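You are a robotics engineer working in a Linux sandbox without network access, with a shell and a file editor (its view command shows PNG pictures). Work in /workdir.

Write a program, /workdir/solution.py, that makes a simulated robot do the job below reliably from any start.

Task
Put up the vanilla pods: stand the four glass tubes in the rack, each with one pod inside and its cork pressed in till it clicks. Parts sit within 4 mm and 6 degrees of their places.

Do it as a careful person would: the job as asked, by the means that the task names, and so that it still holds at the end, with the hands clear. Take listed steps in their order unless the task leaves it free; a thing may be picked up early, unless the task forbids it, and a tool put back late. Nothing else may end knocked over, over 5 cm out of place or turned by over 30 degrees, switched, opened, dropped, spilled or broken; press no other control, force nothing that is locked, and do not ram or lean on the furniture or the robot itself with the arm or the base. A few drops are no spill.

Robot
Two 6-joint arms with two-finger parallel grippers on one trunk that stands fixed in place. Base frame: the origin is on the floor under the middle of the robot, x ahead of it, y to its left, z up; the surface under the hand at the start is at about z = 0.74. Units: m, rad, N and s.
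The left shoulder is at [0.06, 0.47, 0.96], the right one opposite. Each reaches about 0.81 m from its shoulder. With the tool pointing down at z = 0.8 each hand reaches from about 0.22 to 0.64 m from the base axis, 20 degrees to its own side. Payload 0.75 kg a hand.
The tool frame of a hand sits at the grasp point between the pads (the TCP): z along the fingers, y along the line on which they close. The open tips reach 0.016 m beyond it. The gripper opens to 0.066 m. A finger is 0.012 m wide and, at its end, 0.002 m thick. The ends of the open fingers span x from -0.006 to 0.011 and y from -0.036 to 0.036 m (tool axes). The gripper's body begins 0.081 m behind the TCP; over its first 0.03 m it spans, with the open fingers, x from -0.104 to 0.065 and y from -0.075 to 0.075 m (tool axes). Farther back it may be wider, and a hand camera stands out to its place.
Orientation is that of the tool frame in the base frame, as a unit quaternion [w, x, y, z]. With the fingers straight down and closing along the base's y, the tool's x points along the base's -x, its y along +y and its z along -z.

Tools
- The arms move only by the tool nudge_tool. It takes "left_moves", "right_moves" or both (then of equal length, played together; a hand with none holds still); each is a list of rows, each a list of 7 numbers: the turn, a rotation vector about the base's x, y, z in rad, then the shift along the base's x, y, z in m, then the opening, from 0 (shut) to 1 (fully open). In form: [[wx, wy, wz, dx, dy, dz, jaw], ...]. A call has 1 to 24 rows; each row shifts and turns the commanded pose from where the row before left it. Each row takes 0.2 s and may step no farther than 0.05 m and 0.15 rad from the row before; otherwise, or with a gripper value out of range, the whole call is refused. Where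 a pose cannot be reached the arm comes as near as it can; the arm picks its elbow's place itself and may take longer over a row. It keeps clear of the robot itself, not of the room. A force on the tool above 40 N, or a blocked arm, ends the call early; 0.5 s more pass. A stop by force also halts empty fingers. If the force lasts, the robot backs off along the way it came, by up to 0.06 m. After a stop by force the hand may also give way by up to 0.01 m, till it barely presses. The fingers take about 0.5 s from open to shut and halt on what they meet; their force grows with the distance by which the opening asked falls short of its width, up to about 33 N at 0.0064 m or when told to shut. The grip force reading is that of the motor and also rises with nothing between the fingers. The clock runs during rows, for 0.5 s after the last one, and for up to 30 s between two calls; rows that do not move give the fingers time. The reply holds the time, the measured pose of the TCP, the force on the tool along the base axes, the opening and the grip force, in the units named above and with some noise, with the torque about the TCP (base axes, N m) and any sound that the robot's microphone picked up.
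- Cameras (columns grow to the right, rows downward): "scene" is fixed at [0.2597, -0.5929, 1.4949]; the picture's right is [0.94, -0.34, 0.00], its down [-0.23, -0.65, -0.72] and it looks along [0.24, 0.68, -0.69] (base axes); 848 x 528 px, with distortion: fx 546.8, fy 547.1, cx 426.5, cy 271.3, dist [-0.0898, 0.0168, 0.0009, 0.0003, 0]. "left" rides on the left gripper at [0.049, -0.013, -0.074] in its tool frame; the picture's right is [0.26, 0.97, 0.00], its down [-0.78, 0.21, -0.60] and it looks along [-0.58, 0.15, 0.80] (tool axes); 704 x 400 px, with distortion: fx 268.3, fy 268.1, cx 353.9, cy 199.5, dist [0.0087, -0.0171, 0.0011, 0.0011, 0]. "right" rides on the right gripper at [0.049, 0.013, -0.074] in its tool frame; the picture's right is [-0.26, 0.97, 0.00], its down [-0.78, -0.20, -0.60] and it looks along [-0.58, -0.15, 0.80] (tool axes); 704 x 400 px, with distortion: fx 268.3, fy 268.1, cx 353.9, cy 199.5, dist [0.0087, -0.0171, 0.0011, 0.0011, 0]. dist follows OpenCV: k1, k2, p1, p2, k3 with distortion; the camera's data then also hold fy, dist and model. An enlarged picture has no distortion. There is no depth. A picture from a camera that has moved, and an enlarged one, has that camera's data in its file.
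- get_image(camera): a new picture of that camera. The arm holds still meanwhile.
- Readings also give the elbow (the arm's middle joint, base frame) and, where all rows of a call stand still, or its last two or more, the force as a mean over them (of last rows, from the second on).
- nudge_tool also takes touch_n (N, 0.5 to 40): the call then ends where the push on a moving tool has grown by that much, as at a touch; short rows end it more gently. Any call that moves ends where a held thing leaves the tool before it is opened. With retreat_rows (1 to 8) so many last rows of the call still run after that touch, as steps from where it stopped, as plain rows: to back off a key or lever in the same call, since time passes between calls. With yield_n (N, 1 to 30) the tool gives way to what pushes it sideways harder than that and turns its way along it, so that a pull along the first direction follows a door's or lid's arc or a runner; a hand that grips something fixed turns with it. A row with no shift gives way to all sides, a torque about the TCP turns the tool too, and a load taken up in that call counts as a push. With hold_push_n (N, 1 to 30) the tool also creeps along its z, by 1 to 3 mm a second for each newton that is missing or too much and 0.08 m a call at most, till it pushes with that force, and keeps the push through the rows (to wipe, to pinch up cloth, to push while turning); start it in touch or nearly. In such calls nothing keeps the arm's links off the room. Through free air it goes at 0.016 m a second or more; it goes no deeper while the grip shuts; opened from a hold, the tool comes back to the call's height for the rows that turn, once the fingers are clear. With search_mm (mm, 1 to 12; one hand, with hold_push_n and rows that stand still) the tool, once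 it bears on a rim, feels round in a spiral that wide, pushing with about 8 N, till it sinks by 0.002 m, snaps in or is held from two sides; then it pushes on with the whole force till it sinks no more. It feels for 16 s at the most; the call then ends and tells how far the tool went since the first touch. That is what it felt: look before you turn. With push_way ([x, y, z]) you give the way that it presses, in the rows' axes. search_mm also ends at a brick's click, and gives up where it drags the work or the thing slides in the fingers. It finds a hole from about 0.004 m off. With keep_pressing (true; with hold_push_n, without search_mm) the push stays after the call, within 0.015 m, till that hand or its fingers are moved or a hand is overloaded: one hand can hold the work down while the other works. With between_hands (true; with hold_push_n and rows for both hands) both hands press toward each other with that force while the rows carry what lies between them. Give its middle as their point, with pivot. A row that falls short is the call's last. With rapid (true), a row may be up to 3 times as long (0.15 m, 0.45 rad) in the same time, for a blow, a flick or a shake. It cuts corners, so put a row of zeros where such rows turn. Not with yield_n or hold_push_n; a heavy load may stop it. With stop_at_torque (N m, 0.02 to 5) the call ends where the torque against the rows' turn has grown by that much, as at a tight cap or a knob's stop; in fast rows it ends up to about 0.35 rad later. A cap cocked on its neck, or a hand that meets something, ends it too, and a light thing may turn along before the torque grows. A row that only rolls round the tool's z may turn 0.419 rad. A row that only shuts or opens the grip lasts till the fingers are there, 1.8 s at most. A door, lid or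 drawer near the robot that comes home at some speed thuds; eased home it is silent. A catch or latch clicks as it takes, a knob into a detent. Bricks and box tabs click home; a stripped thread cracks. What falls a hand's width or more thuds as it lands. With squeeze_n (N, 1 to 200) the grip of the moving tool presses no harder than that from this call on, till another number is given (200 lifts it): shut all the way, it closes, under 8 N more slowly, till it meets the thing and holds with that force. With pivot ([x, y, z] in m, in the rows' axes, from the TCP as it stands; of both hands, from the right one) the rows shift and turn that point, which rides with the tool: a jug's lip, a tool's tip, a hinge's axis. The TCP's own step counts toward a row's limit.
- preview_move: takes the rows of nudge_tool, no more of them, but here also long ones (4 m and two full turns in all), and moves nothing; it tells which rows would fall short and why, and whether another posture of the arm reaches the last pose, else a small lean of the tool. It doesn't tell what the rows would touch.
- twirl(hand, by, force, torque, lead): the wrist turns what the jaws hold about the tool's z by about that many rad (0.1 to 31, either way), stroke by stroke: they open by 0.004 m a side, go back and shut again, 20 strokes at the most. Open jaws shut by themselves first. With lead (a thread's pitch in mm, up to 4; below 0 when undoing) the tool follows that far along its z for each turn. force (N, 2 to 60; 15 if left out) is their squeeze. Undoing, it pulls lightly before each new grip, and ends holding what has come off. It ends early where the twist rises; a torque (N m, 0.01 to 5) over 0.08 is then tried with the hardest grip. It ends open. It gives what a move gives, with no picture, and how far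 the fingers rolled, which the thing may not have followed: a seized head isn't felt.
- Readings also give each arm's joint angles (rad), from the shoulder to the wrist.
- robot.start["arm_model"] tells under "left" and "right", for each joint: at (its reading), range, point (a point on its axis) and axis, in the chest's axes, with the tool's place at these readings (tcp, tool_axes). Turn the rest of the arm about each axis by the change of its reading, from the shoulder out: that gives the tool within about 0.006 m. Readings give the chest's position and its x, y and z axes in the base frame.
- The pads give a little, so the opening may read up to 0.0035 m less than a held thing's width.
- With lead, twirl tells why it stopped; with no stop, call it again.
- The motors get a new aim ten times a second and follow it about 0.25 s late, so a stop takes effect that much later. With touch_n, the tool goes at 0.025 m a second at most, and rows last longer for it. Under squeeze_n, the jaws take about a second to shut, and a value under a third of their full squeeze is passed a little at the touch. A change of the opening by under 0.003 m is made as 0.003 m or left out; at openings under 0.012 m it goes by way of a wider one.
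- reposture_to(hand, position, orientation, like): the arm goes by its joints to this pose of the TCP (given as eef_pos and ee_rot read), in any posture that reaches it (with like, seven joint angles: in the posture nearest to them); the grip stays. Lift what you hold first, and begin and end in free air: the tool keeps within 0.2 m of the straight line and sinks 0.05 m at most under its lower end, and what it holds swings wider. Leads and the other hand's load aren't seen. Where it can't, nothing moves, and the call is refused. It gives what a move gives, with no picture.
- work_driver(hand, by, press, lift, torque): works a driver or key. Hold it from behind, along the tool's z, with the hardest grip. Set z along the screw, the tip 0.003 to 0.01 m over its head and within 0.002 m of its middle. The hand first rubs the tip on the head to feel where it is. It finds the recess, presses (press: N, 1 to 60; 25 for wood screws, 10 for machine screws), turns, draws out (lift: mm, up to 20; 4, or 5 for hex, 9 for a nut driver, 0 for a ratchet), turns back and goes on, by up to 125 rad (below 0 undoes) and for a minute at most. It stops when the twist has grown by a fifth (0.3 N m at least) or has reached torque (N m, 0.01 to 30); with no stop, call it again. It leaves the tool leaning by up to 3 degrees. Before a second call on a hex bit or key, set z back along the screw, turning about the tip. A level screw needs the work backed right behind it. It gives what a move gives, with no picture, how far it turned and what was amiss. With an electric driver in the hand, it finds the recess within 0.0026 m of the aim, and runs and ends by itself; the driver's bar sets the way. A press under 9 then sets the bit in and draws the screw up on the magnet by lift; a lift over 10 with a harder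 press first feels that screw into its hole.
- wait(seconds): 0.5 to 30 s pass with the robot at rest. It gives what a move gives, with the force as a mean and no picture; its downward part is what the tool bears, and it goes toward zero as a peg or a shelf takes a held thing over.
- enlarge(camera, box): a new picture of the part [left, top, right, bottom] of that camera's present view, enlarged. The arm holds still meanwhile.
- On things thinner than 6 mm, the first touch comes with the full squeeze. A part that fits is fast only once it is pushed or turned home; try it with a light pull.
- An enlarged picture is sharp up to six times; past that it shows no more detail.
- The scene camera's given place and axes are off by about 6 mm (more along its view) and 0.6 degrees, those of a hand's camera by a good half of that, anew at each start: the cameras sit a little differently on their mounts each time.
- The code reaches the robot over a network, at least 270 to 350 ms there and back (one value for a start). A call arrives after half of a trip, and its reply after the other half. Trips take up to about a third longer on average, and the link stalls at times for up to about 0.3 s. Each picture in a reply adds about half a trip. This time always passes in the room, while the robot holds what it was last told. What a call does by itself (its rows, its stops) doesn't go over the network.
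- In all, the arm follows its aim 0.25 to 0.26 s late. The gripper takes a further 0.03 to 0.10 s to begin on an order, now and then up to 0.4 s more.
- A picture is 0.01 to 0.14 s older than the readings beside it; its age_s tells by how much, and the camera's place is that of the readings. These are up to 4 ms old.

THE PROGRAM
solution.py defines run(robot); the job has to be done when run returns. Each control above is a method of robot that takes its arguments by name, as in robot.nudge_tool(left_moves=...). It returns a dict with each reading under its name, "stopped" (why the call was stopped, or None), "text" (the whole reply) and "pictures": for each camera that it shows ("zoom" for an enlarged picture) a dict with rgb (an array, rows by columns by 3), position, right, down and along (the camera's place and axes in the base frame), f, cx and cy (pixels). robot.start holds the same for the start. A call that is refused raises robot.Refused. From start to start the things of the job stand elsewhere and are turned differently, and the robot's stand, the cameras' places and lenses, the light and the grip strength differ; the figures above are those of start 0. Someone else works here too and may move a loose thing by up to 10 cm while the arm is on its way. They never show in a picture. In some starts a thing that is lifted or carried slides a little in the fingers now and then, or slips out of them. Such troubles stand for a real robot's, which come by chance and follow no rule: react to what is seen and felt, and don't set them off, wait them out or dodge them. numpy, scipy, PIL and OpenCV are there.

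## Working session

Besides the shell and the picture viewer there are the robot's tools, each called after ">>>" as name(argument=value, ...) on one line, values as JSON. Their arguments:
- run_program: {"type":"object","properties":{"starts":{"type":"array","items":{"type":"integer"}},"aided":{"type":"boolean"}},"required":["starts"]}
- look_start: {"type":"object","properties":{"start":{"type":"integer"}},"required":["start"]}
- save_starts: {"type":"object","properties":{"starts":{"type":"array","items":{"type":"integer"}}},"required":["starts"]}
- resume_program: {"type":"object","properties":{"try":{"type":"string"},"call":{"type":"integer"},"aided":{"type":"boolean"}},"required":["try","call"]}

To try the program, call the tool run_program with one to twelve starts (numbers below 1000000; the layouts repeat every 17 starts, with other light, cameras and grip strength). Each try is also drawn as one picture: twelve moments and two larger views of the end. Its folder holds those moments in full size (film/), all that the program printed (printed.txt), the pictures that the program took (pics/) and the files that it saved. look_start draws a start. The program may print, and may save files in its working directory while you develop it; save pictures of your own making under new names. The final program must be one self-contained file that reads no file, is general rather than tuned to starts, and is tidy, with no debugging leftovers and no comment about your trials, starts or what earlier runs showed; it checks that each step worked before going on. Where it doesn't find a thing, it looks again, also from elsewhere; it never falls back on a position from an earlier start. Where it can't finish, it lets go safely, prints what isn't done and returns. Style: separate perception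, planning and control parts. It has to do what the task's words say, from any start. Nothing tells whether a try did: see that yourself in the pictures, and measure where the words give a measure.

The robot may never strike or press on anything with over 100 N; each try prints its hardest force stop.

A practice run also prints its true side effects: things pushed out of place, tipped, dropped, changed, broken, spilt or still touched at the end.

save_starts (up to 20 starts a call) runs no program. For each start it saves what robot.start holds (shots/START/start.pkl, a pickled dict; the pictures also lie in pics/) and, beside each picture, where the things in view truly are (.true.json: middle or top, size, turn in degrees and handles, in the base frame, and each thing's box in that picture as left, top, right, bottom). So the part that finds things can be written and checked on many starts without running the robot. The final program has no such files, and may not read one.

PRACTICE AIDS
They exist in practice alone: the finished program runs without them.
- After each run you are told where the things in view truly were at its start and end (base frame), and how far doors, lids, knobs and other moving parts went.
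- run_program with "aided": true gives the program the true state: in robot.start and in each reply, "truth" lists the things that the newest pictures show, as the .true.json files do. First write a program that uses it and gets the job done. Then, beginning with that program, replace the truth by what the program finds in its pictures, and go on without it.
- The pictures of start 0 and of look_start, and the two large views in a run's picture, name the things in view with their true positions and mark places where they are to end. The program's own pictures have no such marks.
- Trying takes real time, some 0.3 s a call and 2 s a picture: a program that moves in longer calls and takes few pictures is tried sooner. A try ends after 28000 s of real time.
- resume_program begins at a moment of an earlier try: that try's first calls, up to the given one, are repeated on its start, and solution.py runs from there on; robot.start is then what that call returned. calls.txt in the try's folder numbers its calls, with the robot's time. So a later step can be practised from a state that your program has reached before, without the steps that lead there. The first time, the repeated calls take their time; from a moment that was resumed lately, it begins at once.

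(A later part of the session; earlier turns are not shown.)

```bash
cd /workdir; cat src/e_job.py
```

```text
# =============================================================================
# The job
# =============================================================================

STAGES = (*KINDS, "click")
GRIP_WIDTH = {"tube": (0.019, 0.027), "pod": (0.002, 0.011), "cork": (0.022, 0.031)}
PARALLAX = 0.35  # the least at which views tell a place well
PATIENCE = 6  # setbacks after which a task is given up


class Job:
    """Works through the tasks (stage, hole) and looks at everything anew after each stage and each setback."""

    def __init__(self, robot):
        self.rig, self.world = Rig(robot), World()
        self.hands = list(self.rig.hands.values())
        self.rests = {hand: plan_rest(hand.arm, self.rig.camera_pose("scene")[:3, 3]) for hand in self.hands}
        self.random = np.random.default_rng(0)
        self.setbacks = collections.Counter()
        self.surveyed_at = None  # the stage that was due at the last survey
        self.drags_left = 8
        self.tries_left = 0      # to put the held part in as it is gripped

    # ------------------------------------------------------------------ looking

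    def park(self, hands, solids):
        for hand in hands:
            hand.jaw = 0.0
            self.rig.travel(hand, self.rests[hand], solids)

    def calibrate(self):
        """Find the boards and the rack, and learn from them where the hands and cameras truly are."""
        for carrier in [self.rig.scene] + [hand.arm for hand in self.hands]:
            carrier.errors[:] = 0
        solids = ROOM + [block(np.eye(4), (0.3, -1, 0), (1, 1, 0.82))]
        self.park(self.hands[::-1], solids)
        views = [self.rig.look("scene", area) for area in [None] + SURVEY_AREAS[:3]]
        for hand in self.hands:
            for posture in np.radians(CALIBRATION_POSTURES[hand.name]):
                self.rig.travel(hand, posture, solids)
                views.append(self.rig.look(hand.name))
            self.park([hand], solids)
        fixtures = find_fixtures(views)
        if len(fixtures) < len(FIXTURE_RANGE):
            raise Setback("the rack or a board is not in sight")
        if not calibrate(views, fixtures):
            raise Setback("the pictures do not agree with each other")
        balance_colours(views, fixtures)
        self.world.fixtures = fixtures

    def viewpoints(self, hand, points, steepness, busy=()):
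        """Postures from which a hand sees the points, clear of the other arm and of the busy solids."""
        solids = world_solids(self.world) + self.rig.solids_of(self.rig.other(hand)) + list(busy)
        return plan_views(hand.arm, hand.q, points, solids, steepness, self.random)

    def look_from(self, hand, postures, area, usable=None):
        """Views of an area from the postures in turn, until two usable ones are from different sides."""
        hand.jaw, views = 0.0, []
        for posture in postures:
            if parallax(views, area) < PARALLAX:
                with contextlib.suppress(NoPath):
                    self.rig.travel(hand, posture, world_solids(self.world))
                    views += filter(usable, self.rig.look_with([hand.name], area))
        return views

    def look_round(self, hand, points, steepness, area):
        """Views of an area from different sides, aimed at the points, by a hand that is parked afterwards."""
        views = self.look_from(hand, self.viewpoints(hand, points, steepness), area)
        self.park([hand], world_solids(self.world))
        return views

    def survey(self):
        """With the arms out of the way, find everything anew."""
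        world, free_hand = self.world, next(hand for hand in self.hands if not hand.held)
        self.park(self.hands, world_solids(world))
        whole = [self.rig.look("scene")]
        world.fixtures = {name: follow_fixture(whole, name, place) for name, place in world.fixtures.items()}
        area = rack_outline(world.fixtures["rack"], MOUTH + 0.02)
        views = self.rig.look_with(["scene"], area)
        rack = refit_rack(views, world.fixtures["rack"])
        if rack is None:
            others = self.look_round(free_hand, area, 1.0, WORK_AREA)
            rack = refit_rack(others, follow_fixture(others, "rack", world.fixtures["rack"])) if others else None
        if rack is None:
            raise Setback("the rack is not in sight")
        world.fixtures["rack"] = rack
        views += [view for each in SURVEY_AREAS for view in self.rig.look_with(["scene"], each)]
        if any(world.filled):
            points = np.vstack([world.column(hole, RACK_TOP + np.array([0.02, 0.07, 0.12])) for hole in range(len(HOLES))])
            views += self.look_round(free_hand, points, 0.6, area)
        update_world(world, views, [hand.held.kind for hand in self.hands if hand.held])
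        self.surveyed_at = self.next_task()[0]

    def search(self, kind):
        """Look for loose parts of a kind with the hands' cameras, area by area, until one is clearly seen."""
        world = self.world
        places = [part.pose[:3, 3] for part in world.loose if part.kind == kind] or [world.seat(kind, 0)[:3, 3]]
        for area in sorted(SURVEY_AREAS, key=lambda area: np.linalg.norm(area.mean(0) - places, axis=1).min()):
            hand = self.rig.hands["left" if area[:, 1].mean() > 0 else "right"]
            views = self.rig.look_with(["scene"], area) + self.look_round(hand, area, 1.0, area)
            guesses = [part for part in world.loose if part.kind == kind and within(part.pose[:3, 3], area)]
            found = find_loose(mask_views(views, world), kind, world.fixtures, area, [part.pose for part in guesses])
            eye = views[0].pose[:3, 3]
            found = weigh_doubts([part for part in found if part.score > CLEAR_FIT], world, eye)
            world.loose = found + [part for part in world.loose if part not in guesses
                                   and not any(part.kind == kind and overlap(part, each, eye) for each in found)]
            if found and found[0].score > GOOD_FIT:
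                return

    # ------------------------------------------------------------------ taking hold

    def make_room(self, hand, tool):
        """Park the other arm if it is near to where this one is to go."""
        other = self.rig.other(hand)
        if clearance(hand.arm, hand.arm.solve(tool), 0.04, self.rig.solids_of(other)) < 0.06:
            self.park([other], world_solids(self.world))

    @staticmethod
    def take_hold(hand, pick, squeeze, widths):
        """Bring the open fingers round a thing and shut them on it."""
        hand.slide(poised(pick, 0.028))
        hand.settle(poised(pick, 0.028), tolerance=0.0015)
        hand.slide(pick, 0.008, strain=0)
        if distance(hand.pose, pick) < 0.011:
            hand.settle(pick)
        if distance(hand.pose, pick) > 0.004:
            raise Setback("the fingers met something on their way")
        hand.grip(0, squeeze)
        if not widths[0] < hand.opening < widths[1]:
            raise Setback("the fingers did not get hold")

    def draw_rack(self):
        """Draw the rack toward where both hands reach over it. Returns whether there was a way."""
        plan = plan_drag([hand.arm for hand in self.hands], self.world) if self.drags_left else None
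        if plan is None:
            return False
        self.drags_left -= 1
        arm, places, tools = plan
        hand = self.rig.hands[arm.name]
        hand.jaw = 1.0
        self.rig.travel(hand, arm.solve(poised(tools[0])), world_solids(self.world))
        seen = refit_rack(self.rig.look_with(["scene", hand.name], rack_outline(places[0])), places[0])
        if seen is None or np.abs((seen - places[0]) * [1, 1, 0.1]).max() > 0.006:
            raise Setback("the rack is not where it was seen")
        with hand.way_back(hand.pose, FULL_OPENING):
            self.take_hold(hand, flat_pose(*seen) @ inverse(flat_pose(*places[0])) @ tools[0], 33, (0.05, 0.064))
        try:
            hand.haul(lifted(tools[1:], 0.002))
        finally:
            self.world.fixtures["rack"] = places[np.argmin([distance(hand.pose, tool) for tool in tools])]
            hand.relax()
            hand.grip(FULL_OPENING)
            hand.slide(poised(hand.pose), strain=0)
        return True

    def choose(self, kind, hole):
        """The hand, the part and the pick pose to go on with."""
        enough = (CLEAR_FIT, GOOD_FIT, 1.0)[min(self.setbacks[kind, hole], 2)]
        if not any(part.kind == kind and part.score > enough for part in self.world.loose):
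            self.park(self.hands, world_solids(self.world))
            self.search(kind)
        parts = [part for part in self.world.loose if part.kind == kind]
        plan = plan_pick([hand.arm for hand in self.hands], self.world, parts, hole)
        if plan is None:
            self.world.doubted += parts
            raise Setback(f"no {kind} is within reach" if parts else f"no loose {kind} is in sight")
        arm, part, pick = plan
        return self.rig.hands[arm.name], part, pick

    def approach(self, hand, part, pick, hole):
        """Go near to a loose part and look at it. Returns the pick pose for where it truly lies."""
        hand.jaw = HANDLING[part.kind].opening / FULL_OPENING
        for _ in range(4):
            self.make_room(hand, pick)
            self.rig.travel(hand, hand.arm.solve(poised(pick)), world_solids(self.world))
            views = self.rig.look_with(["scene", hand.name], surround(part, 0.03))
            seen = refit_loose(mask_views(views, self.world), part, self.world.fixtures)
            if seen is None:
                self.world.doubted.append(part)
                raise Setback(f"the {part.kind} is not where it was seen")
            moved, motion = end_distance(part, seen.pose), least_motion(part.pose, seen.pose)
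            part.pose, part.score = seen.pose, seen.score
            others = world_solids(self.world, [part])
            if moved < 0.004 and np.isfinite(pick_cost(hand.arm, (motion @ pick)[None], part.kind, others)[0]):
                return motion @ pick
            plan = plan_pick([hand.arm], self.world, [part], hole)
            if plan is None:
                raise Setback(f"the {part.kind} is not within reach")
            pick = plan[2]
            if distance(hand.pose, poised(pick)) < 0.01 and np.linalg.norm(turn_between(hand.pose, pick)) < 0.2:
                return pick
        raise Setback(f"the {part.kind} is seen in a new place each time")

    def fetch(self, kind, hole):
        """Take a loose part and lift it."""
        hand, part, pick = self.choose(kind, hole)
        handling = HANDLING[kind]
        try:
            pick = self.approach(hand, part, pick, hole)
            with hand.way_back(poised(pick), handling.opening):
                self.take_hold(hand, pick, handling.squeeze, GRIP_WIDTH[kind])
            hand.held, self.tries_left = Part(kind, in_fingers(pick, part)), 4
            self.world.loose.remove(part)
            with hand.way_back(lifted(pick, STANDOFF)):
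                hand.slide(lifted(pick, STANDOFF))
            self.check_hold(hand)
        except Setback:
            self.world.misses.append(pick)
            raise

    @staticmethod
    def still_holds(hand):
        if hand.held and hand.opening < GRIP_WIDTH[hand.held.kind][0] / 2:
            hand.held = None
        return hand.held is not None

    def check_hold(self, hand):
        if not self.still_holds(hand):
            raise Setback("the part slipped out of the fingers")

    @staticmethod
    def let_go(hand, retreat):
        """Open the fingers and take them away, by a function of the pose and the distance."""
        opening, near, away = 2 * RADIUS[hand.held.kind] + 0.012, retreat(hand.pose, 0.025), retreat(hand.pose, STANDOFF)
        hand.held = None
        with hand.way_back(away, opening):
            hand.grip(opening)
            hand.slide(near, 0.008)
            hand.slide(away)

    def lay_down(self, hand, hole):
        """Lay the held part on the free table."""
        kind = hand.held.kind
        tools, cost = plan_laying(hand.arm, self.world, kind, inverse(hand.held.pose)[None], hole)
        if not np.isfinite(cost[0]):
            raise Setback(f"there is no place to lay the {kind} down")
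        self.make_room(hand, tools[0])
        self.rig.travel(hand, hand.arm.solve(lifted(tools[0], STANDOFF)), world_solids(self.world))
        self.check_hold(hand)
        with hand.way_back(hand.pose):
            hand.slide(lifted(tools[0], 0.008))
            hand.settle(lifted(tools[0], 0.008))
            hand.slide(tools[0], 0.004, strain=0)
        self.world.loose.append(Part(kind, hand.pose @ hand.held.pose))
        self.let_go(hand, poised)

    def set_down(self, hand):
        """Lower the held part to just above what is under it, and let go."""
        tools = lifted(hand.pose, -np.arange(0, 0.3, 0.003))
        postures = hand.arm.solve(tools)
        room = clearance(hand.arm, postures, hand.opening, world_solids(self.world), hand.held)
        free = np.logical_and.accumulate((joint_margin(postures) > 0) & (room > 0.002))
        hand.slide(tools[max(0, free.sum() - 1)], 0.008, strain=0)
        self.let_go(hand, poised)

    # ------------------------------------------------------------------ putting in place

    def plan_place(self, hand, hole):
        """Tool pose at which the held part is let go in its place, or None."""
        held = hand.held
        tools, cost = best_places(hand.arm, self.world, held.kind, hole, held.pose[None], world_solids(self.world))
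        return tools[0] if np.isfinite(cost[0]) else None

    def sight_held(self, hand, hole, place):
        """Hold the part above its place and measure it against that place from several sides."""
        world, held, watcher = self.world, hand.held, self.rig.other(hand)
        hover, entry = lifted(place, rise(held, HOVER)), HANDLING[held.kind].entry - LENGTH[held.kind] / 2
        points = world.column(hole, np.r_[entry - 0.03 * (held.kind != "tube"), entry + 0.004,
                                          entry + HOVER + np.linspace(0, 0.8, 4) * LENGTH[held.kind]])
        busy = [solid for tool in (hover, place, withdrawn(place))
                for solid in arm_solids(hand.arm, hand.arm.solve(tool), 0.04)]
        postures = self.viewpoints(watcher, points, 0.4, busy)
        watcher.jaw = 0.0
        self.rig.travel(watcher, next(iter(postures), self.rests[watcher]), world_solids(world))
        self.rig.travel(hand, hand.arm.solve(hover), world_solids(world))
        hand.settle(hover, foot(held))
        self.check_hold(hand)
        target = Part("tube", world.seat("tube", hole))
        area = np.vstack([surround(Part(held.kind, hover @ held.pose), 0.025), surround(target, 0.03)])
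        usable = functools.partial(register, world=world, kind=held.kind, hole=hole)
        views = self.look_from(watcher, postures, area, usable)
        views += filter(usable, self.rig.look_with(["scene"], area))
        if len(views) < 2:
            raise Setback("the place is not seen where it was")
        seen = refit_held(views, held, hand.pose)
        if seen is None:
            raise Setback(f"the {held.kind} is not seen in the fingers")
        hand.held = seen

    def aim(self, hand, hole):
        """Bring the held part right above its hole. Returns the tool pose that puts it in."""
        for _ in range(3):
            place = self.plan_place(hand, hole)
            if place is None:
                raise Setback(f"the {hand.held.kind} cannot be put in as it is held")
            self.sight_held(hand, hole, place)
            held = hand.held
            seen, goal = Part(held.kind, hand.pose @ held.pose), shift(self.world.column(hole, [HANDLING[held.kind].entry + HOVER])[0])
            place = lifted(least_motion(seen.pose, goal) @ hand.pose, -rise(held, HOVER))
            if end_distance(seen, goal) < 0.009 and np.isfinite(place_cost(hand.arm, place[None], held, world_solids(self.world))[0]):
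                return place
        raise Setback(f"the {hand.held.kind} does not come to rest above its hole")

    def lower(self, hand, place):
        """Bring the held part down into its hole. Returns whether it has entered; if not, it is lifted again."""
        held = hand.held
        hover, near, inside = (lifted(place, max(0.0, rise(held, gap))) for gap in (HOVER, 0.005, -0.014))
        with hand.way_back(hover):
            hand.slide(near, 0.006)
            hand.settle(near, foot(held), 0.0007)
            hand.slide(inside, 0.004, strain=0)
            if hand.pose[2, 3] > inside[2, 3] + 0.006:
                hand.slide(hover, strain=0)
                return False
            if distance(inside, place) > 0.002:
                hand.slide(place, 0.008, strain=0)
        return True

    def put_in(self, hand, hole):
        """One try at putting the held part in its place."""
        kind, snaps = hand.held.kind, self.rig.snaps
        self.tries_left -= 1
        if not self.lower(hand, self.aim(hand, hole)):
            return
        self.let_go(hand, withdrawn)
        self.world.filled[hole] |= {kind, "click"} if kind == "cork" and self.rig.snaps > snaps else {kind}
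        area = surround(Part("tube", self.world.seat("tube", hole)), 0.03)
        views = hide_behind_rack(self.rig.look_with(["scene", self.rig.other(hand).name], area), self.world)
        if kind not in find_contents(views, self.world, hole):
            raise Setback(f"the {kind} is not seen in its place")

    def press(self, hole):
        """Press a cork home with the shut fingertips, harder and harder until it clicks."""
        plans = [plan_press(hand.arm, self.world, hole) for hand in self.hands]
        order = np.argsort([cost for cost, _ in plans])[:sum(np.isfinite(cost) for cost, _ in plans)]
        if not len(order):
            raise Setback("the cork is not within reach")
        best = order[self.setbacks["click", hole] % len(order)]
        hand, touch, seat = self.hands[best], plans[best][1], Part("cork", self.world.seat("cork", hole))
        hand.jaw = 0.0
        self.make_room(hand, touch)
        self.rig.travel(hand, hand.arm.solve(lifted(touch, STANDOFF)), world_solids(self.world))
        cork = fit_seated(self.rig.look_with(["scene", hand.name], surround(seat, 0.03)), "cork", seat.pose)
        if cork.score < FAINT_FIT:
            raise Setback("the cork is not seen in its place")
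        touch, snaps = cork.pose @ inverse(seat.pose) @ touch, self.rig.snaps
        try:
            hand.slide(lifted(touch, 0.008))
            hand.settle(lifted(touch, 0.008), FINGERTIP, 0.0015)
            hand.slide(touch, 0.004, strain=0)
            for force in range(8, 37, 4):
                if self.rig.snaps == snaps:
                    hand.follow([hand.arm.solve(touch)], strain=hand.strain_for(-force * UP, FINGERTIP))
        finally:
            if self.rig.snaps > snaps:
                self.world.filled[hole].add("click")
            hand.relax()
            hand.slide(lifted(touch, STANDOFF), strain=0)
        if self.rig.snaps == snaps:
            raise Setback("the cork did not click")

    # ------------------------------------------------------------------ the whole

    def open_tasks(self):
        """What is still to do, stage by stage and the farthest hole first."""
        holes = range(len(HOLES))
        if self.world.fixtures:
            holes = sorted(holes, key=lambda hole: -self.world.seat("tube", hole)[0, 3])
        return [(stage, hole) for stage in STAGES for hole in holes if stage not in self.world.filled[hole]]

    def next_task(self):
        """The first open task that can be done and is not given up, or (None, None)."""
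        return next(((stage, hole) for stage, hole in self.open_tasks() if self.setbacks[stage, hole] < PATIENCE
                     and self.world.filled[hole] == set(STAGES[:STAGES.index(stage)])), (None, None))

    def advance(self):
        """Take the next step. Returns whether there was one."""
        stage, hole = self.next_task()
        holder = next((hand for hand in self.hands if hand.held), None)
        slack = 2 if any(self.world.filled) and self.setbacks[stage, hole] < 3 else 1
        if holder:
            if holder.held.kind == stage and self.tries_left > 0 and self.plan_place(holder, hole) is not None:
                self.put_in(holder, hole)
            else:
                self.lay_down(holder, hole or 0)
                self.survey()
        elif stage != self.surveyed_at:
            self.survey()
        elif stage is None:
            return False
        elif rack_offset(self.world.fixtures["rack"]) > slack and self.draw_rack():
            self.survey()
        elif stage == "click":
            self.press(hole)
        else:
            self.fetch(stage, hole)
        return True

    def work(self):
        for _ in range(4 * PATIENCE):
            try:
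                for hand in self.hands:
                    self.still_holds(hand)
                if not self.world.fixtures:
                    self.calibrate()
                self.survey()
                while self.advance():
                    pass
                return
            except Setback as setback:
                print(f"Setback: {setback}.")
                self.setbacks[self.next_task()] += 1

    def wind_up(self):
        """Leave the hands empty and clear, and tell what is not done."""
        for hand in self.hands:
            with contextlib.suppress(Setback):
                if self.still_holds(hand):
                    self.lay_down(hand, 0)
            with contextlib.suppress(Setback):
                if self.still_holds(hand):
                    self.set_down(hand)
                self.park([hand], world_solids(self.world))
        for stage, hole in self.open_tasks():
            print(f"Not done: {stage} at hole {hole + 1}.")
        if not self.open_tasks():
            print("All four tubes stand in the rack, each with a pod inside and its cork clicked in.")


def run(robot):
    job = Job(robot)
    job.work()
    job.wind_up()
```

```bash
cd /workdir; cat src/c_plan.py
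```

```text
# =============================================================================
# Planning: clearance, paths, grasps, viewpoints, the way of the rack
# =============================================================================

def block(pose, low, high):
    """A solid: inverse pose of its middle, half sizes, and whether it is round."""
    low, high = np.array(low, float), np.array(high, float)
    return inverse(pose @ shift((low + high) / 2)), (high - low) / 2, False


def cylinder(pose, radius, low, high):
    return inverse(pose @ shift((low + high) / 2 * UP)), np.array([radius, (high - low) / 2]), True


def part_solids(kind, pose):
    half = LENGTH[kind] / 2
    if kind == "cork":
        return [cylinder(pose, RADIUS[kind], 0, half), cylinder(pose, PLUG_RADIUS, -half, 0)]
    return [cylinder(pose, RADIUS[kind], -half, half)]


def fixture_solids(name, place, bare=False):
    """The solids of a fixture; `bare` leaves out the lips of its rests and its rings."""
    pose = flat_pose(*place)
    if name == "rack":
        return [block(pose, (-a, -b, 0), (a, b, top))
                for (a, b), top in ((RACK_FOOT_HALF, BOARD_TOP), (RACK_BLOCK_HALF, RACK_TOP))]
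    a, b = BOARD_HALF[name]
    solids = [block(pose, (-a, -b, 0), (a, b, BOARD_TOP))]
    if name == "tube board":
        return solids + [block(pose, (x - 0.005, -0.11, TABLE), (x + 0.005, 0.11, TABLE + (0.015 if bare else 0.024)))
                         for x in (-0.054, 0.054)]
    solids += [block(pose, (x - 0.004, -0.09, TABLE), (x + 0.004, 0.09, TABLE + (0.021 if bare else 0.027)))
               for x in (0.0, 0.07)]
    return solids + [cylinder(pose @ shift(ring), 0.0135, -0.022, 0) for ring in RINGS if not bare]


def rack_block(world):
    a, b = RACK_BLOCK_HALF
    return block(flat_pose(*world.fixtures["rack"]), (-a, -b, TABLE), (a, b, RACK_TOP))


def arm_solids(arm, q, opening):
    tool, bones = arm.tool(q), arm.bones(q)
    solids = [block(tool, piece.min(0), piece.max(0)) for piece in hand_pieces(opening)[2:]]
    for side, (near, far) in itertools.product((-1, 1), ((0.016, -0.005), (-0.005, -0.03), (-0.03, -0.078))):
        corners = np.vstack([finger_slice(side, opening, z) for z in (near, far)])
        solids.append(block(tool, corners.min(0), corners.max(0)))
    return solids + [cylinder(axis_pose(a, b - a), 0.045, -0.045, np.linalg.norm(b - a) + 0.035)
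                     for a, b in zip(bones, bones[1:])]


TABLE_TOP = block(np.eye(4), (-2, -2, -1), (2, 2, TABLE))
LEAFLET = [block(np.eye(4), (0.73, -0.2, -1), (2, 0.32, 0.79)), block(np.eye(4), (0.765, -0.2, -1), (2, 0.4, 1.03))]
ROOM = [TABLE_TOP, *LEAFLET,
        block(np.eye(4), (-2, -2, -1), (0.20, 2, 0.835)),  # the robot's stand
        block(np.eye(4), (0.85, -2, -1), (2, 2, 3)),       # window
        block(np.eye(4), (-2, 0.66, -1), (2, 2, 3))]       # wall


def world_solids(world, without=()):
    """The room, the fixtures and the parts, but for the parts and fixture names left out."""
    solids = list(ROOM)
    for name, place in world.fixtures.items():
        if name not in without:
            solids += fixture_solids(name, place)
    for part in world.loose:
        if part not in without:
            solids += part_solids(part.kind, part.pose)
    for hole, kinds in enumerate(world.filled):
        for kind in kinds & {"tube", "cork"}:
            solids += part_solids(kind, world.seat(kind, hole))
    return solids


def gap(points, solids):
    """Signed distance from each point to the nearest solid."""
    flat = points.reshape(-1, 3).astype(np.float32).T
    nearest = np.full(flat.shape[1], 1.0, np.float32)
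    for pose, half, is_round in solids:
        local = np.abs(pose[:3, :3].astype(np.float32) @ flat + pose[:3, 3:].astype(np.float32))
        if is_round:
            local = np.stack([np.sqrt(local[0] ** 2 + local[1] ** 2), local[2]])
        local -= half[:, None].astype(np.float32)
        outside = np.sqrt((np.maximum(local, 0) ** 2).sum(0))
        np.minimum(nearest, outside + np.minimum(local.max(0), 0), out=nearest)
    return nearest.reshape(points.shape[:-1])


def clearance(arm, q, opening, solids, held=None):
    """Least room left round the arm in each posture; far from the fingertips more is asked for."""
    points = np.vstack(hand_pieces(opening))
    padding = np.clip(-0.1 * points[:, 2], 0, 0.008)
    bulk = points[:, 2] < -0.07
    tool, bones = arm.tool(q), arm.bones(q)
    hand = carry(tool, points)
    room = (gap(hand, solids) - padding).min(-1)
    share = np.linspace(0, 1, 8)[:, None]
    forearm = bones[..., 1:2, :] * (1 - share) + bones[..., 2:, :] * share
    room = np.minimum(room, gap(forearm, solids).min(-1) - 0.045)
    own = np.linalg.norm(hand[..., bulk, None, :] - forearm[..., None, 2:6, :], axis=-1).min((-1, -2))
    room = np.where(own < 0.05, np.minimum(room, own - 0.05), room)
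    if held is not None:
        half, radius = LENGTH[held.kind] / 2, RADIUS[held.kind]
        core = spine(held.kind, 12) * (1 - radius / half)
        room = np.minimum(room, gap(carry(tool @ held.pose, core), solids).min(-1) - radius)
    return room


def joint_line(a, b, step=0.05):
    return np.linspace(a, b, int(np.abs(b - a).max() / step) + 2)


def tool_line(arm, start, goal, step=0.005):
    """Postures that take the tool straight from one pose to another."""
    spin = turn_between(start, goal)
    count = int(max(distance(start, goal) / step, np.linalg.norm(spin) / 0.06)) + 2
    share = np.linspace(0, 1, count)[:, None]
    poses = twist(share * np.r_[0, 0, 0, spin]) @ start
    poses[:, :3, 3] = start[:3, 3] + share * (goal[:3, 3] - start[:3, 3])
    return arm.solve(poses)


def plan_path(arm, start, goal, opening, solids, held=None):
    """Corner postures of a free path, or None. It keeps 3 cm off things except near its ends."""
    ends = np.array([start, goal])
    end_room = clearance(arm, ends, opening, solids, held)
    end_points = arm.tool(ends)[:, :3, 3]

    def is_free(a, b):
        line = joint_line(a, b)
        away = np.linalg.norm(arm.tool(line)[:, None, :3, 3] - end_points, axis=-1)
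        needed = np.minimum(0.03, (end_room - 0.003 + 0.15 * away).min(-1))
        return all((clearance(arm, line[k::4], opening, solids, held) >= needed[k::4]).all()
                   for k in (2, 0, 1, 3) if k < len(line))

    if is_free(start, goal):
        return [goal]
    random = np.random.default_rng(0)
    between = start + random.choice([0, 0, 0.3, 0.5, 0.7, 1, 1], (400, 1)) * (goal - start)
    offsets = random.normal(0, 0.05, (400, 3)) + random.uniform(0.02, 0.2, (400, 1)) * UP
    vias = np.vstack([arm.solve(shift(offsets) @ arm.tool(between)),
                      between + random.normal(0, 0.3, (400, 6))])
    vias = vias[joint_margin(vias) > 0]
    vias = vias[clearance(arm, vias, opening, solids, held) > 0.035]
    weights = np.array([3, 3, 2, 1, 1, 0.5])
    length = sum(np.linalg.norm((vias - end) * weights, axis=1) for end in ends)
    from_start, to_goal = [], []
    for via in vias[np.argsort(length)][:120]:
        first, second = is_free(start, via), is_free(via, goal)
        if first and second:
            return [via, goal]
        pairs = [(via, b) for b in to_goal[:3]] if first else [(a, via) for a in from_start[:3] if second]
        for a, b in pairs:
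            if is_free(a, b):
                return [a, b, goal]
        from_start += [via] * first
        to_goal += [via] * second
    return None


@dataclass(frozen=True)
class Handling:
    """How a kind of part is taken and put in place."""
    heights: tuple     # places along its axis where it may be gripped, the best first
    angles: tuple      # degrees between the fingers and the part's downward direction
    best_angle: float
    depth: float       # how far beyond the TCP its axis is held
    leeway: float      # least gap between the fingertips and what it lies on
    opening: float     # of the fingers, to take it
    squeeze: float
    release: float     # height of its middle when it is let go; None: with the fingers at the mouth
    entry: float       # height of its middle when it is about to enter


HANDLING = {
    "tube": Handling((0.02, 0.03, 0.005), tuple(range(65, 120, 5)), 90, 0.005, 0.003, 0.042, 20,
                     SEAT["tube"], RACK_TOP + LENGTH["tube"] / 2),
    "pod": Handling((0.05, 0.018, -0.005), tuple(range(50, 131, 5)), 80, 0.007, 0.0005, 0.024, 8,
                    None, MOUTH + LENGTH["pod"] / 2),
    "cork": Handling((0.0065,), tuple(range(0, 175, 6)), 20, 0.007, 0.003, 0.041, 30,
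                     MOUTH, MOUTH + LENGTH["cork"] / 2)}
HOVER = 0.015    # gap under a part that waits above its place
STANDOFF = 0.06  # from where the open hand goes straight to a part


def lifted(tools, height):
    return shift(np.multiply.outer(height, UP)) @ tools


def withdrawn(tools, length=STANDOFF):
    """Tool poses drawn straight back along the fingers."""
    return tools @ shift(-length * UP)


def poised(tools, length=STANDOFF):
    """Tool poses on the way to picks, which leads down halfway between the fingers and the vertical."""
    return tools @ shift(length * unit(tools[..., 2, :3] * [1, 0, 1] - UP))


def station_cost(arm, stages):
    """Cost of each of some ways to do a step; infinite where it cannot be done.

    A stage is (tool poses, opening, solids, held part, room wanted).
    """
    postures = [arm.solve(tools) for tools, *_ in stages]
    cost = np.zeros(postures[0].shape[:-1])
    for q in postures:
        margin = joint_margin(q)
        jump = np.abs(q - postures[0]).max(-1)
        cost = np.maximum(cost, np.where((margin > 0) & (jump < 1.2), np.exp(-np.abs(margin) / 0.15), np.inf))
    for q, (tools, opening, solids, held, wanted) in zip(postures, stages):
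        live = np.isfinite(cost)
        if live.any():
            carried = held and Part(held.kind, np.broadcast_to(held.pose, tools.shape)[live])
            room = clearance(arm, q[live], opening, solids, carried)
            cost[live] += np.where(room > 0, 2 * np.maximum(0, 1 - room / wanted) ** 2, np.inf)
    return cost


def pick_cost(arm, tools, kind, solids):
    stages = ((tools, 0.006), (poised(tools, 0.02), 0.006), (poised(tools), 0.015), (lifted(tools, STANDOFF), 0.015))
    return station_cost(arm, [(poses, HANDLING[kind].opening, solids, None, room) for poses, room in stages])


def raised(tools, kind, floor):
    """Picks that are raised off the floor under a part, as far as still gives a hold; and what that costs."""
    handling = HANDLING[kind]
    spread, shut = (carry(tools, FINGERTIP + box_points([-0.005, 0.005], [-half, half], [0]))[..., 2].min(-1)
                    for half in (handling.opening / 2 + 0.002, 0.0))
    bite = carry(tools, np.array([[PAD_X, 0, handling.depth]]))[..., 0, 2] - shut
    lift = np.maximum(np.minimum(floor + handling.leeway - spread, bite - 0.002), 0)
    return lifted(tools, lift), (lift / 0.008) ** 2


def floor_under(part, world):
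    """Height of the board or the table under a part."""
    under = part.pose[None, :3, 3] * [1, 1, 0] + (TABLE + BOARD_TOP) / 2 * UP
    return BOARD_TOP if gap(under, world_solids(World(world.fixtures)))[0] < 0 else TABLE


def release_height(kind, in_hand):
    """Height of a part's middle when it is let go in its place."""
    if HANDLING[kind].release is not None:
        return np.full(in_hand.shape[:-2], HANDLING[kind].release)
    tips = carry(inverse(in_hand), finger_slice(1, 0, 0.016))
    roots = carry(inverse(in_hand), finger_slice(1, 0, -0.022))
    return MOUTH + 0.006 - np.minimum(tips[..., 2], roots[..., 2]).min(-1)


def rise(held, gap):
    """How far a held part is above where it is let go, when there is a gap between it and its hole."""
    return HANDLING[held.kind].entry + gap - release_height(held.kind, held.pose)


def place_poses(world, kind, hole, in_hand, spin):
    """Tool poses that hold a part where it is let go, turned about the vertical by the spins."""
    x, y, _ = world.seat(kind, hole)[:3, 3]
    return lifted(flat_pose(x, y, spin), release_height(kind, in_hand)) @ inverse(in_hand)


def place_cost(arm, tools, held, solids):
    width = 2 * RADIUS[held.kind]
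    leaving = [(withdrawn(tools, length), width + 0.012, solids, None, room)
               for length, room in ((0, 0.008), (0.025, 0.008), (STANDOFF, 0.015))]
    cost = station_cost(arm, leaving + [(lifted(tools, rise(held, HOVER)), width, solids, held, 0.012)])
    return np.where(rise(held, 0) > LENGTH[held.kind] / 5, cost, np.inf)


def grips_at(kind, heights, angles):
    """Grips across a part's axis, as tool poses in its frame, with the index of the height and the angle of each."""
    rank, angle, flip = grid(range(len(heights)), angles, (0, np.pi))
    return (shift(np.outer(heights, UP)[rank]) @ turn(1, np.pi - np.radians(angle)) @ turn(2, flip)
            @ shift([-PAD_X, 0, -HANDLING[kind].depth])), rank, angle


def grips_for(kind):
    """The grips with which a part can be put in place, and what each one costs."""
    handling = HANDLING[kind]
    grips, rank, angle = grips_at(kind, handling.heights, handling.angles)
    return grips, 0.5 * rank + ((angle - handling.best_angle) / (25 if kind == "tube" else 70)) ** 2


def rated_picks(arm, world, part, tools):
    """For each row of tool poses that take a part, the best one and its cost."""
    tools, cost = raised(tools, part.kind, floor_under(part, world))
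    cost += pick_cost(arm, tools, part.kind, world_solids(world, [part]))
    cost += 6 * tools[..., 2, 1] ** 2 + 5 * max(0.0, 0.45 - part.score)
    for miss in world.misses:
        cost += 2 / (1 + (((tools - miss) / [1, 1, 1, 0.03]) ** 2).sum((-1, -2)))
    return tools[np.arange(len(tools)), cost.argmin(1)], cost.min(1)


def square_picks(arm, world, part, grips):
    """For each grip, the best tool pose that takes the part with it, and its cost."""
    level = np.arctan2(part.pose[2, 1], part.pose[2, 0])
    return rated_picks(arm, world, part, part.pose @ turn(2, level + SPINS) @ grips[:, None])


def skew_picks(arm, world, part):
    """Tool poses and costs for a lying tube or pod that the shutting fingers may swing about the vertical."""
    kind, solids, plans = part.kind, world_solids(world, [part]), []
    spins = turn(2, np.arctan2(-part.pose[2, 1], -part.pose[2, 0]) + np.radians(np.arange(-42, 43, 7)))
    for height, skew in itertools.product(np.linspace(-0.38, 0.38, 7) * LENGTH[kind], np.radians([0, -20, 20, -40, 40])):
        pivot = carry(part.pose, height * UP[None])[0]
        swung = shift(pivot) @ turn(2, np.linspace(0, skew, 7)) @ shift(-pivot) @ part.pose
        room = gap(carry(swung, spine(kind, 20)), solids).min(1)
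        if room.min() > min(room[0], RADIUS[kind]) - 0.001:
            grips = grips_at(kind, [height], range(30, 151, 8))[0]
            tools, cost = rated_picks(arm, world, part, swung[-1] @ spins @ grips[:, None])
            plans.append((tools, cost + 3 * skew ** 2 + 3 * tools[:, 2, 0] ** 2 + (height / 0.08) ** 2))
    return [np.concatenate(column) for column in zip(*plans)]


def in_fingers(pick, part):
    """Pose of a part in the tool frame, once the fingers have shut on it and swung it square to their pads."""
    in_hand, pads = inverse(pick) @ part.pose, np.array([PAD_X, 0, HANDLING[part.kind].depth])
    return least_motion(axis_pose(pads, in_hand[:3, 2]), axis_pose(pads, in_hand[:3, 2] * [1, 0, 1])) @ in_hand


def best_places(arm, world, kind, hole, in_hand, solids):
    """For each pose in the hand, the best tool pose that puts the part in place, and its cost."""
    held = np.repeat(in_hand, len(SPINS), 0)
    tools = place_poses(world, kind, hole, held, np.tile(SPINS, len(in_hand)))
    cost = place_cost(arm, tools, Part(kind, held), solids).reshape(len(in_hand), -1)
    return tools.reshape(cost.shape + (4, 4))[np.arange(len(in_hand)), cost.argmin(1)], cost.min(1)


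def plan_transfer(arm, world, part, hole):
    """Cost and pick pose of the best way to bring a loose part straight to its place."""
    grips, cost = grips_for(part.kind)
    picks, picking = square_picks(arm, world, part, grips)
    cost = cost + picking
    live = np.isfinite(cost)
    if live.any():
        cost[live] += best_places(arm, world, part.kind, hole, inverse(grips[live]),
                                  world_solids(world, [part]))[1]
    return cost.min(), picks[cost.argmin()]


def lying_poses(kind):
    """Poses in which a part may be laid on the free table."""
    x, y, heading, tilt = grid((0.28, 0.34, 0.40), (-0.32, -0.24, -0.16, 0.22, 0.32, 0.42), SPINS[::4],
                               np.radians([0, 64, 90, 105, 180] if kind == "cork" else [90]))
    height = TABLE + 0.001 + RADIUS[kind] * np.sin(tilt) + LENGTH[kind] / 2 * np.abs(np.cos(tilt))
    return shift(np.column_stack([x, y, height])) @ turn(2, heading) @ turn(1, tilt)


def level_grips(arm, poses, kind, grips, solids):
    """Tool poses [pose, grip] that hold parts on the table from above, and their costs."""
    level = np.arctan2(grips[:, 0, 1], grips[:, 1, 1])
    tools = poses[:, None] @ turn(2, np.array([level, level + np.pi]))[:, None] @ grips
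    tools = np.where((tools[0, ..., 2, 2] < tools[1, ..., 2, 2] + 0.01)[..., None, None], tools[0], tools[1])
    tools, cost = raised(tools, kind, TABLE)
    return tools, cost + pick_cost(arm, tools, kind, solids)


def plan_laying(arm, world, kind, grips, hole):
    """For each grip, the tool pose and cost of laying a part down where it is easy to bring to its hole."""
    solids = world_solids(world)
    poses = lying_poses(kind)
    poses = poses[gap(carry(poses, spine(kind, 5)), solids[1:]).min(-1) > RADIUS[kind] + 0.025]
    tools, cost = level_grips(arm, poses, kind, grips, solids)
    later, onward = grips_for(kind)
    onward = onward + best_places(arm, world, kind, hole, inverse(later), solids)[1]
    live = np.isfinite(onward)
    onward = (level_grips(arm, poses, kind, later[live], solids)[1] + onward[live]).min(1, initial=8.0)
    cost += (onward + 4 * np.abs(poses[:, 2, 2]))[:, None]
    return tools[cost.argmin(0), np.arange(len(grips))], cost.min(0)


def plan_relay(arm, world, part, hole):
    """Cost and pick pose of the best way to lay an awkward part down anew."""
    if part.kind == "cork" or abs(part.pose[2, 2]) > 0.7:
        picks, cost = square_picks(arm, world, part, grips_for(part.kind)[0])
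    else:
        picks, cost = skew_picks(arm, world, part)
    best = np.argsort(cost)[:60]
    picks, cost, live = picks[best], cost[best], np.isfinite(cost[best])
    if live.any():
        grips = inverse(np.array([in_fingers(pick, part) for pick in picks[live]]))
        cost[live] += plan_laying(arm, world, part.kind, grips, hole)[1]
    return cost.min(), picks[cost.argmin()]


def plan_pick(arms, world, parts, hole):
    """The best arm, part and pick pose, or None; a part that can go straight to the hole comes first."""
    best, lowest = None, np.inf
    for planner in (plan_transfer, plan_relay):
        for arm, part in itertools.product(arms, parts) if lowest > 5 else ():
            cost, pick = planner(arm, world, part, hole)
            if cost < lowest:
                best, lowest = (arm, part, pick), cost
    return best


def plan_press(arm, world, hole):
    """Cost and tool pose of the best way to set the shut fingertips on top of a cork."""
    lean, heading, roll = grid(np.radians([0, 10, 20, 30, 40]), SPINS[::2], SPINS[::4])
    top = world.seat("cork", hole) @ shift(LENGTH["cork"] / 2 * UP)
    tools = top @ turn(2, heading) @ turn(1, np.pi - lean) @ turn(2, roll) @ shift(-FINGERTIP)
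    solids = world_solids(world)
    cost = station_cost(arm, [(lifted(tools, height), 0.0, solids, None, room)
                              for height, room in ((0.008, 0.002), (STANDOFF, 0.02))])
    cost += 4 * lean ** 2 + 3 * tools[:, 2, 0] ** 2
    return cost.min(), tools[cost.argmin()]


RACK_GOAL = np.array([0.385, 0.025, -0.22])  # where both hands reach over all holes
RACK_SLACK = np.array([0.03, 0.04, 0.28])
RACK_GYRATION = 0.059


def rack_offset(places):
    """How far the rack is from its goal; up to one is near enough."""
    offset = places - RACK_GOAL
    offset[..., 2] = (offset[..., 2] + np.pi / 2) % np.pi - np.pi / 2
    return np.linalg.norm(offset / RACK_SLACK, axis=-1)


def trail(place, handles, paths, steering):
    """Places of the rack as a point of its long axis is drawn along each path and steered by so many rad a metre."""
    yaws = [np.full(len(paths), place[2])]
    for step in np.diff(paths, axis=1).transpose(1, 2, 0):
        across = step[1] * np.cos(yaws[-1]) - step[0] * np.sin(yaws[-1])
        yaws.append(yaws[-1] + across * handles / (handles ** 2 + RACK_GYRATION ** 2) + steering * np.hypot(*step))
    yaws = np.array(yaws).T
    return np.dstack([paths - handles[:, None, None] * np.dstack([np.cos(yaws), np.sin(yaws)]), yaws])


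def drag_routes(world, count=16000):
    """Handles, rack places and costs of ways to slide the rack toward its goal, the best first."""
    random, place = np.random.default_rng(0), world.fixtures["rack"]
    kinds = np.column_stack(grid([-0.092, -0.06, -0.03, 0.0, 0.03, 0.06, 0.092], [0.5, 1.0]))
    group = random.integers(len(kinds), size=count)
    handles, extent = kinds[group].T
    start = place[:2] + np.outer(handles, [np.cos(place[2]), np.sin(place[2])])
    goal = RACK_GOAL[:2] + np.outer(handles * random.choice([-1, 1], count), [1, RACK_GOAL[2]])
    end = start + extent[:, None] * (goal - start) + random.normal(0, 0.025, (count, 2))
    bend = (start + end) / 2 + random.normal(0, 0.25, (count, 2)) * np.linalg.norm(end - start, axis=1)[:, None]
    share = np.linspace(0, 1, 13)[:, None]
    paths = (1 - share) ** 2 * start[:, None] + 2 * share * (1 - share) * bend[:, None] + share ** 2 * end[:, None]
    steering = random.uniform(-4, 4, count)
    places = trail(place, handles, paths, steering)
    length = np.linalg.norm(np.diff(paths, axis=1), axis=2).sum(1)
    cost = (rack_offset(places[:, -1]) ** 2 + 2 * length + 0.3 * np.abs(np.diff(places[..., 2])).sum(1)
            + 0.03 * steering ** 2)

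    def leading(number):
        return np.concatenate([np.argsort(np.where(group == k, cost, np.inf))[:number] for k in range(len(kinds))])

    live = leading(200)
    cost[np.setdiff1d(np.arange(count), live)] = np.inf
    outline = carry(flat_pose(*places[live].transpose(2, 0, 1)), rectangle_edges(RACK_FOOT_HALF, TABLE + 0.006, 7)[0])
    fixed = world_solids(World(world.fixtures), ["rack"])[1:]
    parts = [solid for part in world.loose for solid in part_solids(part.kind, part.pose)]
    for solids, weight in ((fixed, 10.0), (parts, 0.5)):
        room = gap(outline, solids).min(-1)
        cost[live] += weight * np.clip((np.minimum(room[:, :1], 0.015) - room) / 0.015, 0, 2).max(1) ** 2
    return [(handles[k], places[k], cost[k]) for k in sorted(leading(6), key=cost.__getitem__)]


def plan_drag(arms, world):
    """Arm, rack places and tool poses that slide the rack nearer, gripped across its block; or None."""
    lean, flip = grid(np.radians(np.arange(-70, 71, 10)), (0, np.pi))
    best, lowest = None, rack_offset(world.fixtures["rack"]) ** 2 + 0.5
    around = world_solids(World(world.fixtures, world.loose), ["rack"])
    own = world_solids(World({"rack": world.fixtures["rack"]}, [], world.filled))
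    for (handle, places, cost), arm in itertools.product(drag_routes(world), arms):
        if cost > lowest or rack_offset(places[-1]) > rack_offset(places[0]) - 0.5:
            continue
        grips = (shift([handle, 0, RACK_TOP - 0.014]) @ turn(1, np.pi - lean) @ turn(2, flip)
                 @ shift([-PAD_X, 0, -0.008]))
        tools = flat_pose(*places.T) @ grips[:, None]
        q = arm.solve(np.concatenate([tools, poised(tools[:, [0, -1]])], 1))
        margin = joint_margin(q).min(1)
        total = cost + 0.3 * lean ** 2 + np.exp(-np.abs(margin) / 0.1)
        total[(margin < 0.04) | (np.abs(np.diff(q[:, :-2], axis=1)).max((1, 2)) > 0.5)] = np.inf
        for k in np.argsort(total)[:4]:
            if (total[k] < lowest and clearance(arm, q[k], FULL_OPENING, around).min() > 0.008
                    and clearance(arm, q[k, [0, -2]], FULL_OPENING, own).min() > -0.003):
                best, lowest = (arm, places, tools[k]), total[k]
    return best


def sight(eye, points, solids):
    """Whether each of the points is in plain sight of each eye [..., 3]."""
    way = eye[..., None, :] - points
    steps = np.minimum(0.022 + 0.012 * np.arange(24) * (1 + np.arange(24) / 16),
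                       np.linalg.norm(way, axis=-1, keepdims=True))
    rays = points[:, None] + unit(way)[..., None, :] * steps[..., None]
    return gap(rays, solids).min(-1) > 0.002


def framed(arm, q, points):
    """Whether each of the points is in the picture of the hand's camera, and not behind its fingers."""
    in_tool = carry(inverse(arm.tool(q)), points)
    in_camera, way = carry(inverse(arm.mount), in_tool), in_tool - arm.mount[:3, 3]
    return (np.abs(in_camera[..., :2]) < [1.2, 0.68] * in_camera[..., 2:]).all(-1) & (way[..., 0] > -0.48 * way[..., 2])


def plan_views(arm, q, points, solids, steepness, random):
    """Postures from which a hand's camera sees the points; they look from different sides."""
    middle = points.mean(0)
    reach, heading, slope, roll = grid((0.16, 0.21, 0.26, 0.32), SPINS[::2], np.radians([12, 25, 38, 52, 66]), SPINS[::4])
    gaze = shift(middle) @ turn(2, heading) @ turn(1, np.pi / 2 + slope) @ turn(2, roll) @ shift(-np.outer(reach, UP))
    postures = arm.solve(gaze @ turn(1, 0.22) @ shift(-arm.mount[:3, 3]))
    live = np.flatnonzero(joint_margin(postures) > 0.05)
    live = live[clearance(arm, postures[live], 0.0, solids) > 0.035]
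    seen = framed(arm, postures[live], points) & sight(gaze[live, :3, 3], points, solids)
    cost = (4 * reach[live] + 2 * (slope[live] - steepness) ** 2 + 6 * (1 - seen.mean(1))
            + random.uniform(0, 0.3, len(live)))
    best = np.argsort(cost)[:1000]
    postures, heading, cost = postures[live[best]], heading[live[best]], cost[best]
    if len(best) < 2:
        return postures
    travel, alike = cdist(postures, postures, "chebyshev"), np.cos(heading[:, None] - heading)
    pairs = (cost + 0.15 * np.abs(postures - q).max(1))[:, None] + cost + 0.15 * travel + 3 * alike ** 2
    chosen = list(np.unravel_index((pairs + 9 * (travel == 0)).argmin(), pairs.shape))
    while len(chosen) < min(7, len(best)):
        repeats = (3 * np.maximum(alike[chosen], 0) ** 30 + 9 * (travel[chosen] == 0)).sum(0)
        chosen.append((cost + 0.3 * travel[chosen[0]] + repeats).argmin())
    return postures[chosen]


WORK_AREA = box_points(np.linspace(0.2, 0.73, 8), np.linspace(-0.52, 0.65, 14), [TABLE])
SURVEY_AREAS = [box_points(np.linspace(x - 0.14, x + 0.14, 3), np.linspace(y - 0.2, y + 0.2, 4), [TABLE + 0.02])
                for x in (0.57, 0.34) for y in (0.43, 0.07, -0.29)]


def plan_rest(arm, eye):
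    """A folded posture that hides little of the table from the eye."""
    postures = np.radians([[yaw, -45, 132, 0, 72, 0] for yaw in (0, 25, -20, 50, -45, -75)])
    postures = postures[clearance(arm, postures, FULL_OPENING, world_solids(World())) > 0.02]
    seen = [sight(eye, WORK_AREA, arm_solids(arm, q, FULL_OPENING)).mean() for q in postures]
    return postures[np.argmax(np.array(seen) - 0.01 * np.abs(postures[:, 0]))]


# Postures, in degrees, from which each hand's camera sees the boards and the rack in varied ways.
CALIBRATION_POSTURES = {
    "left": [[-19, -14, 146, 90, 33, 60], [3, 53, 40, 38, 86, 156], [7, 32, 79, 49, 66, 141],
             [47, 33, 81, -37, 56, 69], [44, 4, 128, -63, 29, 86], [22, 46, 48, -14, 101, -17],
             [15, 44, 67, 54, 77, -53], [37, 43, 48, -13, 84, -158], [65, 36, 80, -57, 76, -115],
             [63, 20, 95, -63, 48, -112]],
    "right": [[-10, -11, 140, 60, 47, -74], [27, 49, 51, 33, 70, -160], [43, 1, 105, -21, 38, -141],
              [60, 51, 33, -36, 80, -146], [50, 37, 49, -35, 86, -163], [72, 43, 58, -59, 76, -100],
              [28, 55, 46, 59, 63, 48], [12, 48, 57, 64, 77, 99], [76, 48, 55, -46, 68, 87],
              [60, 17, 112, -64, 39, 93]]}
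```

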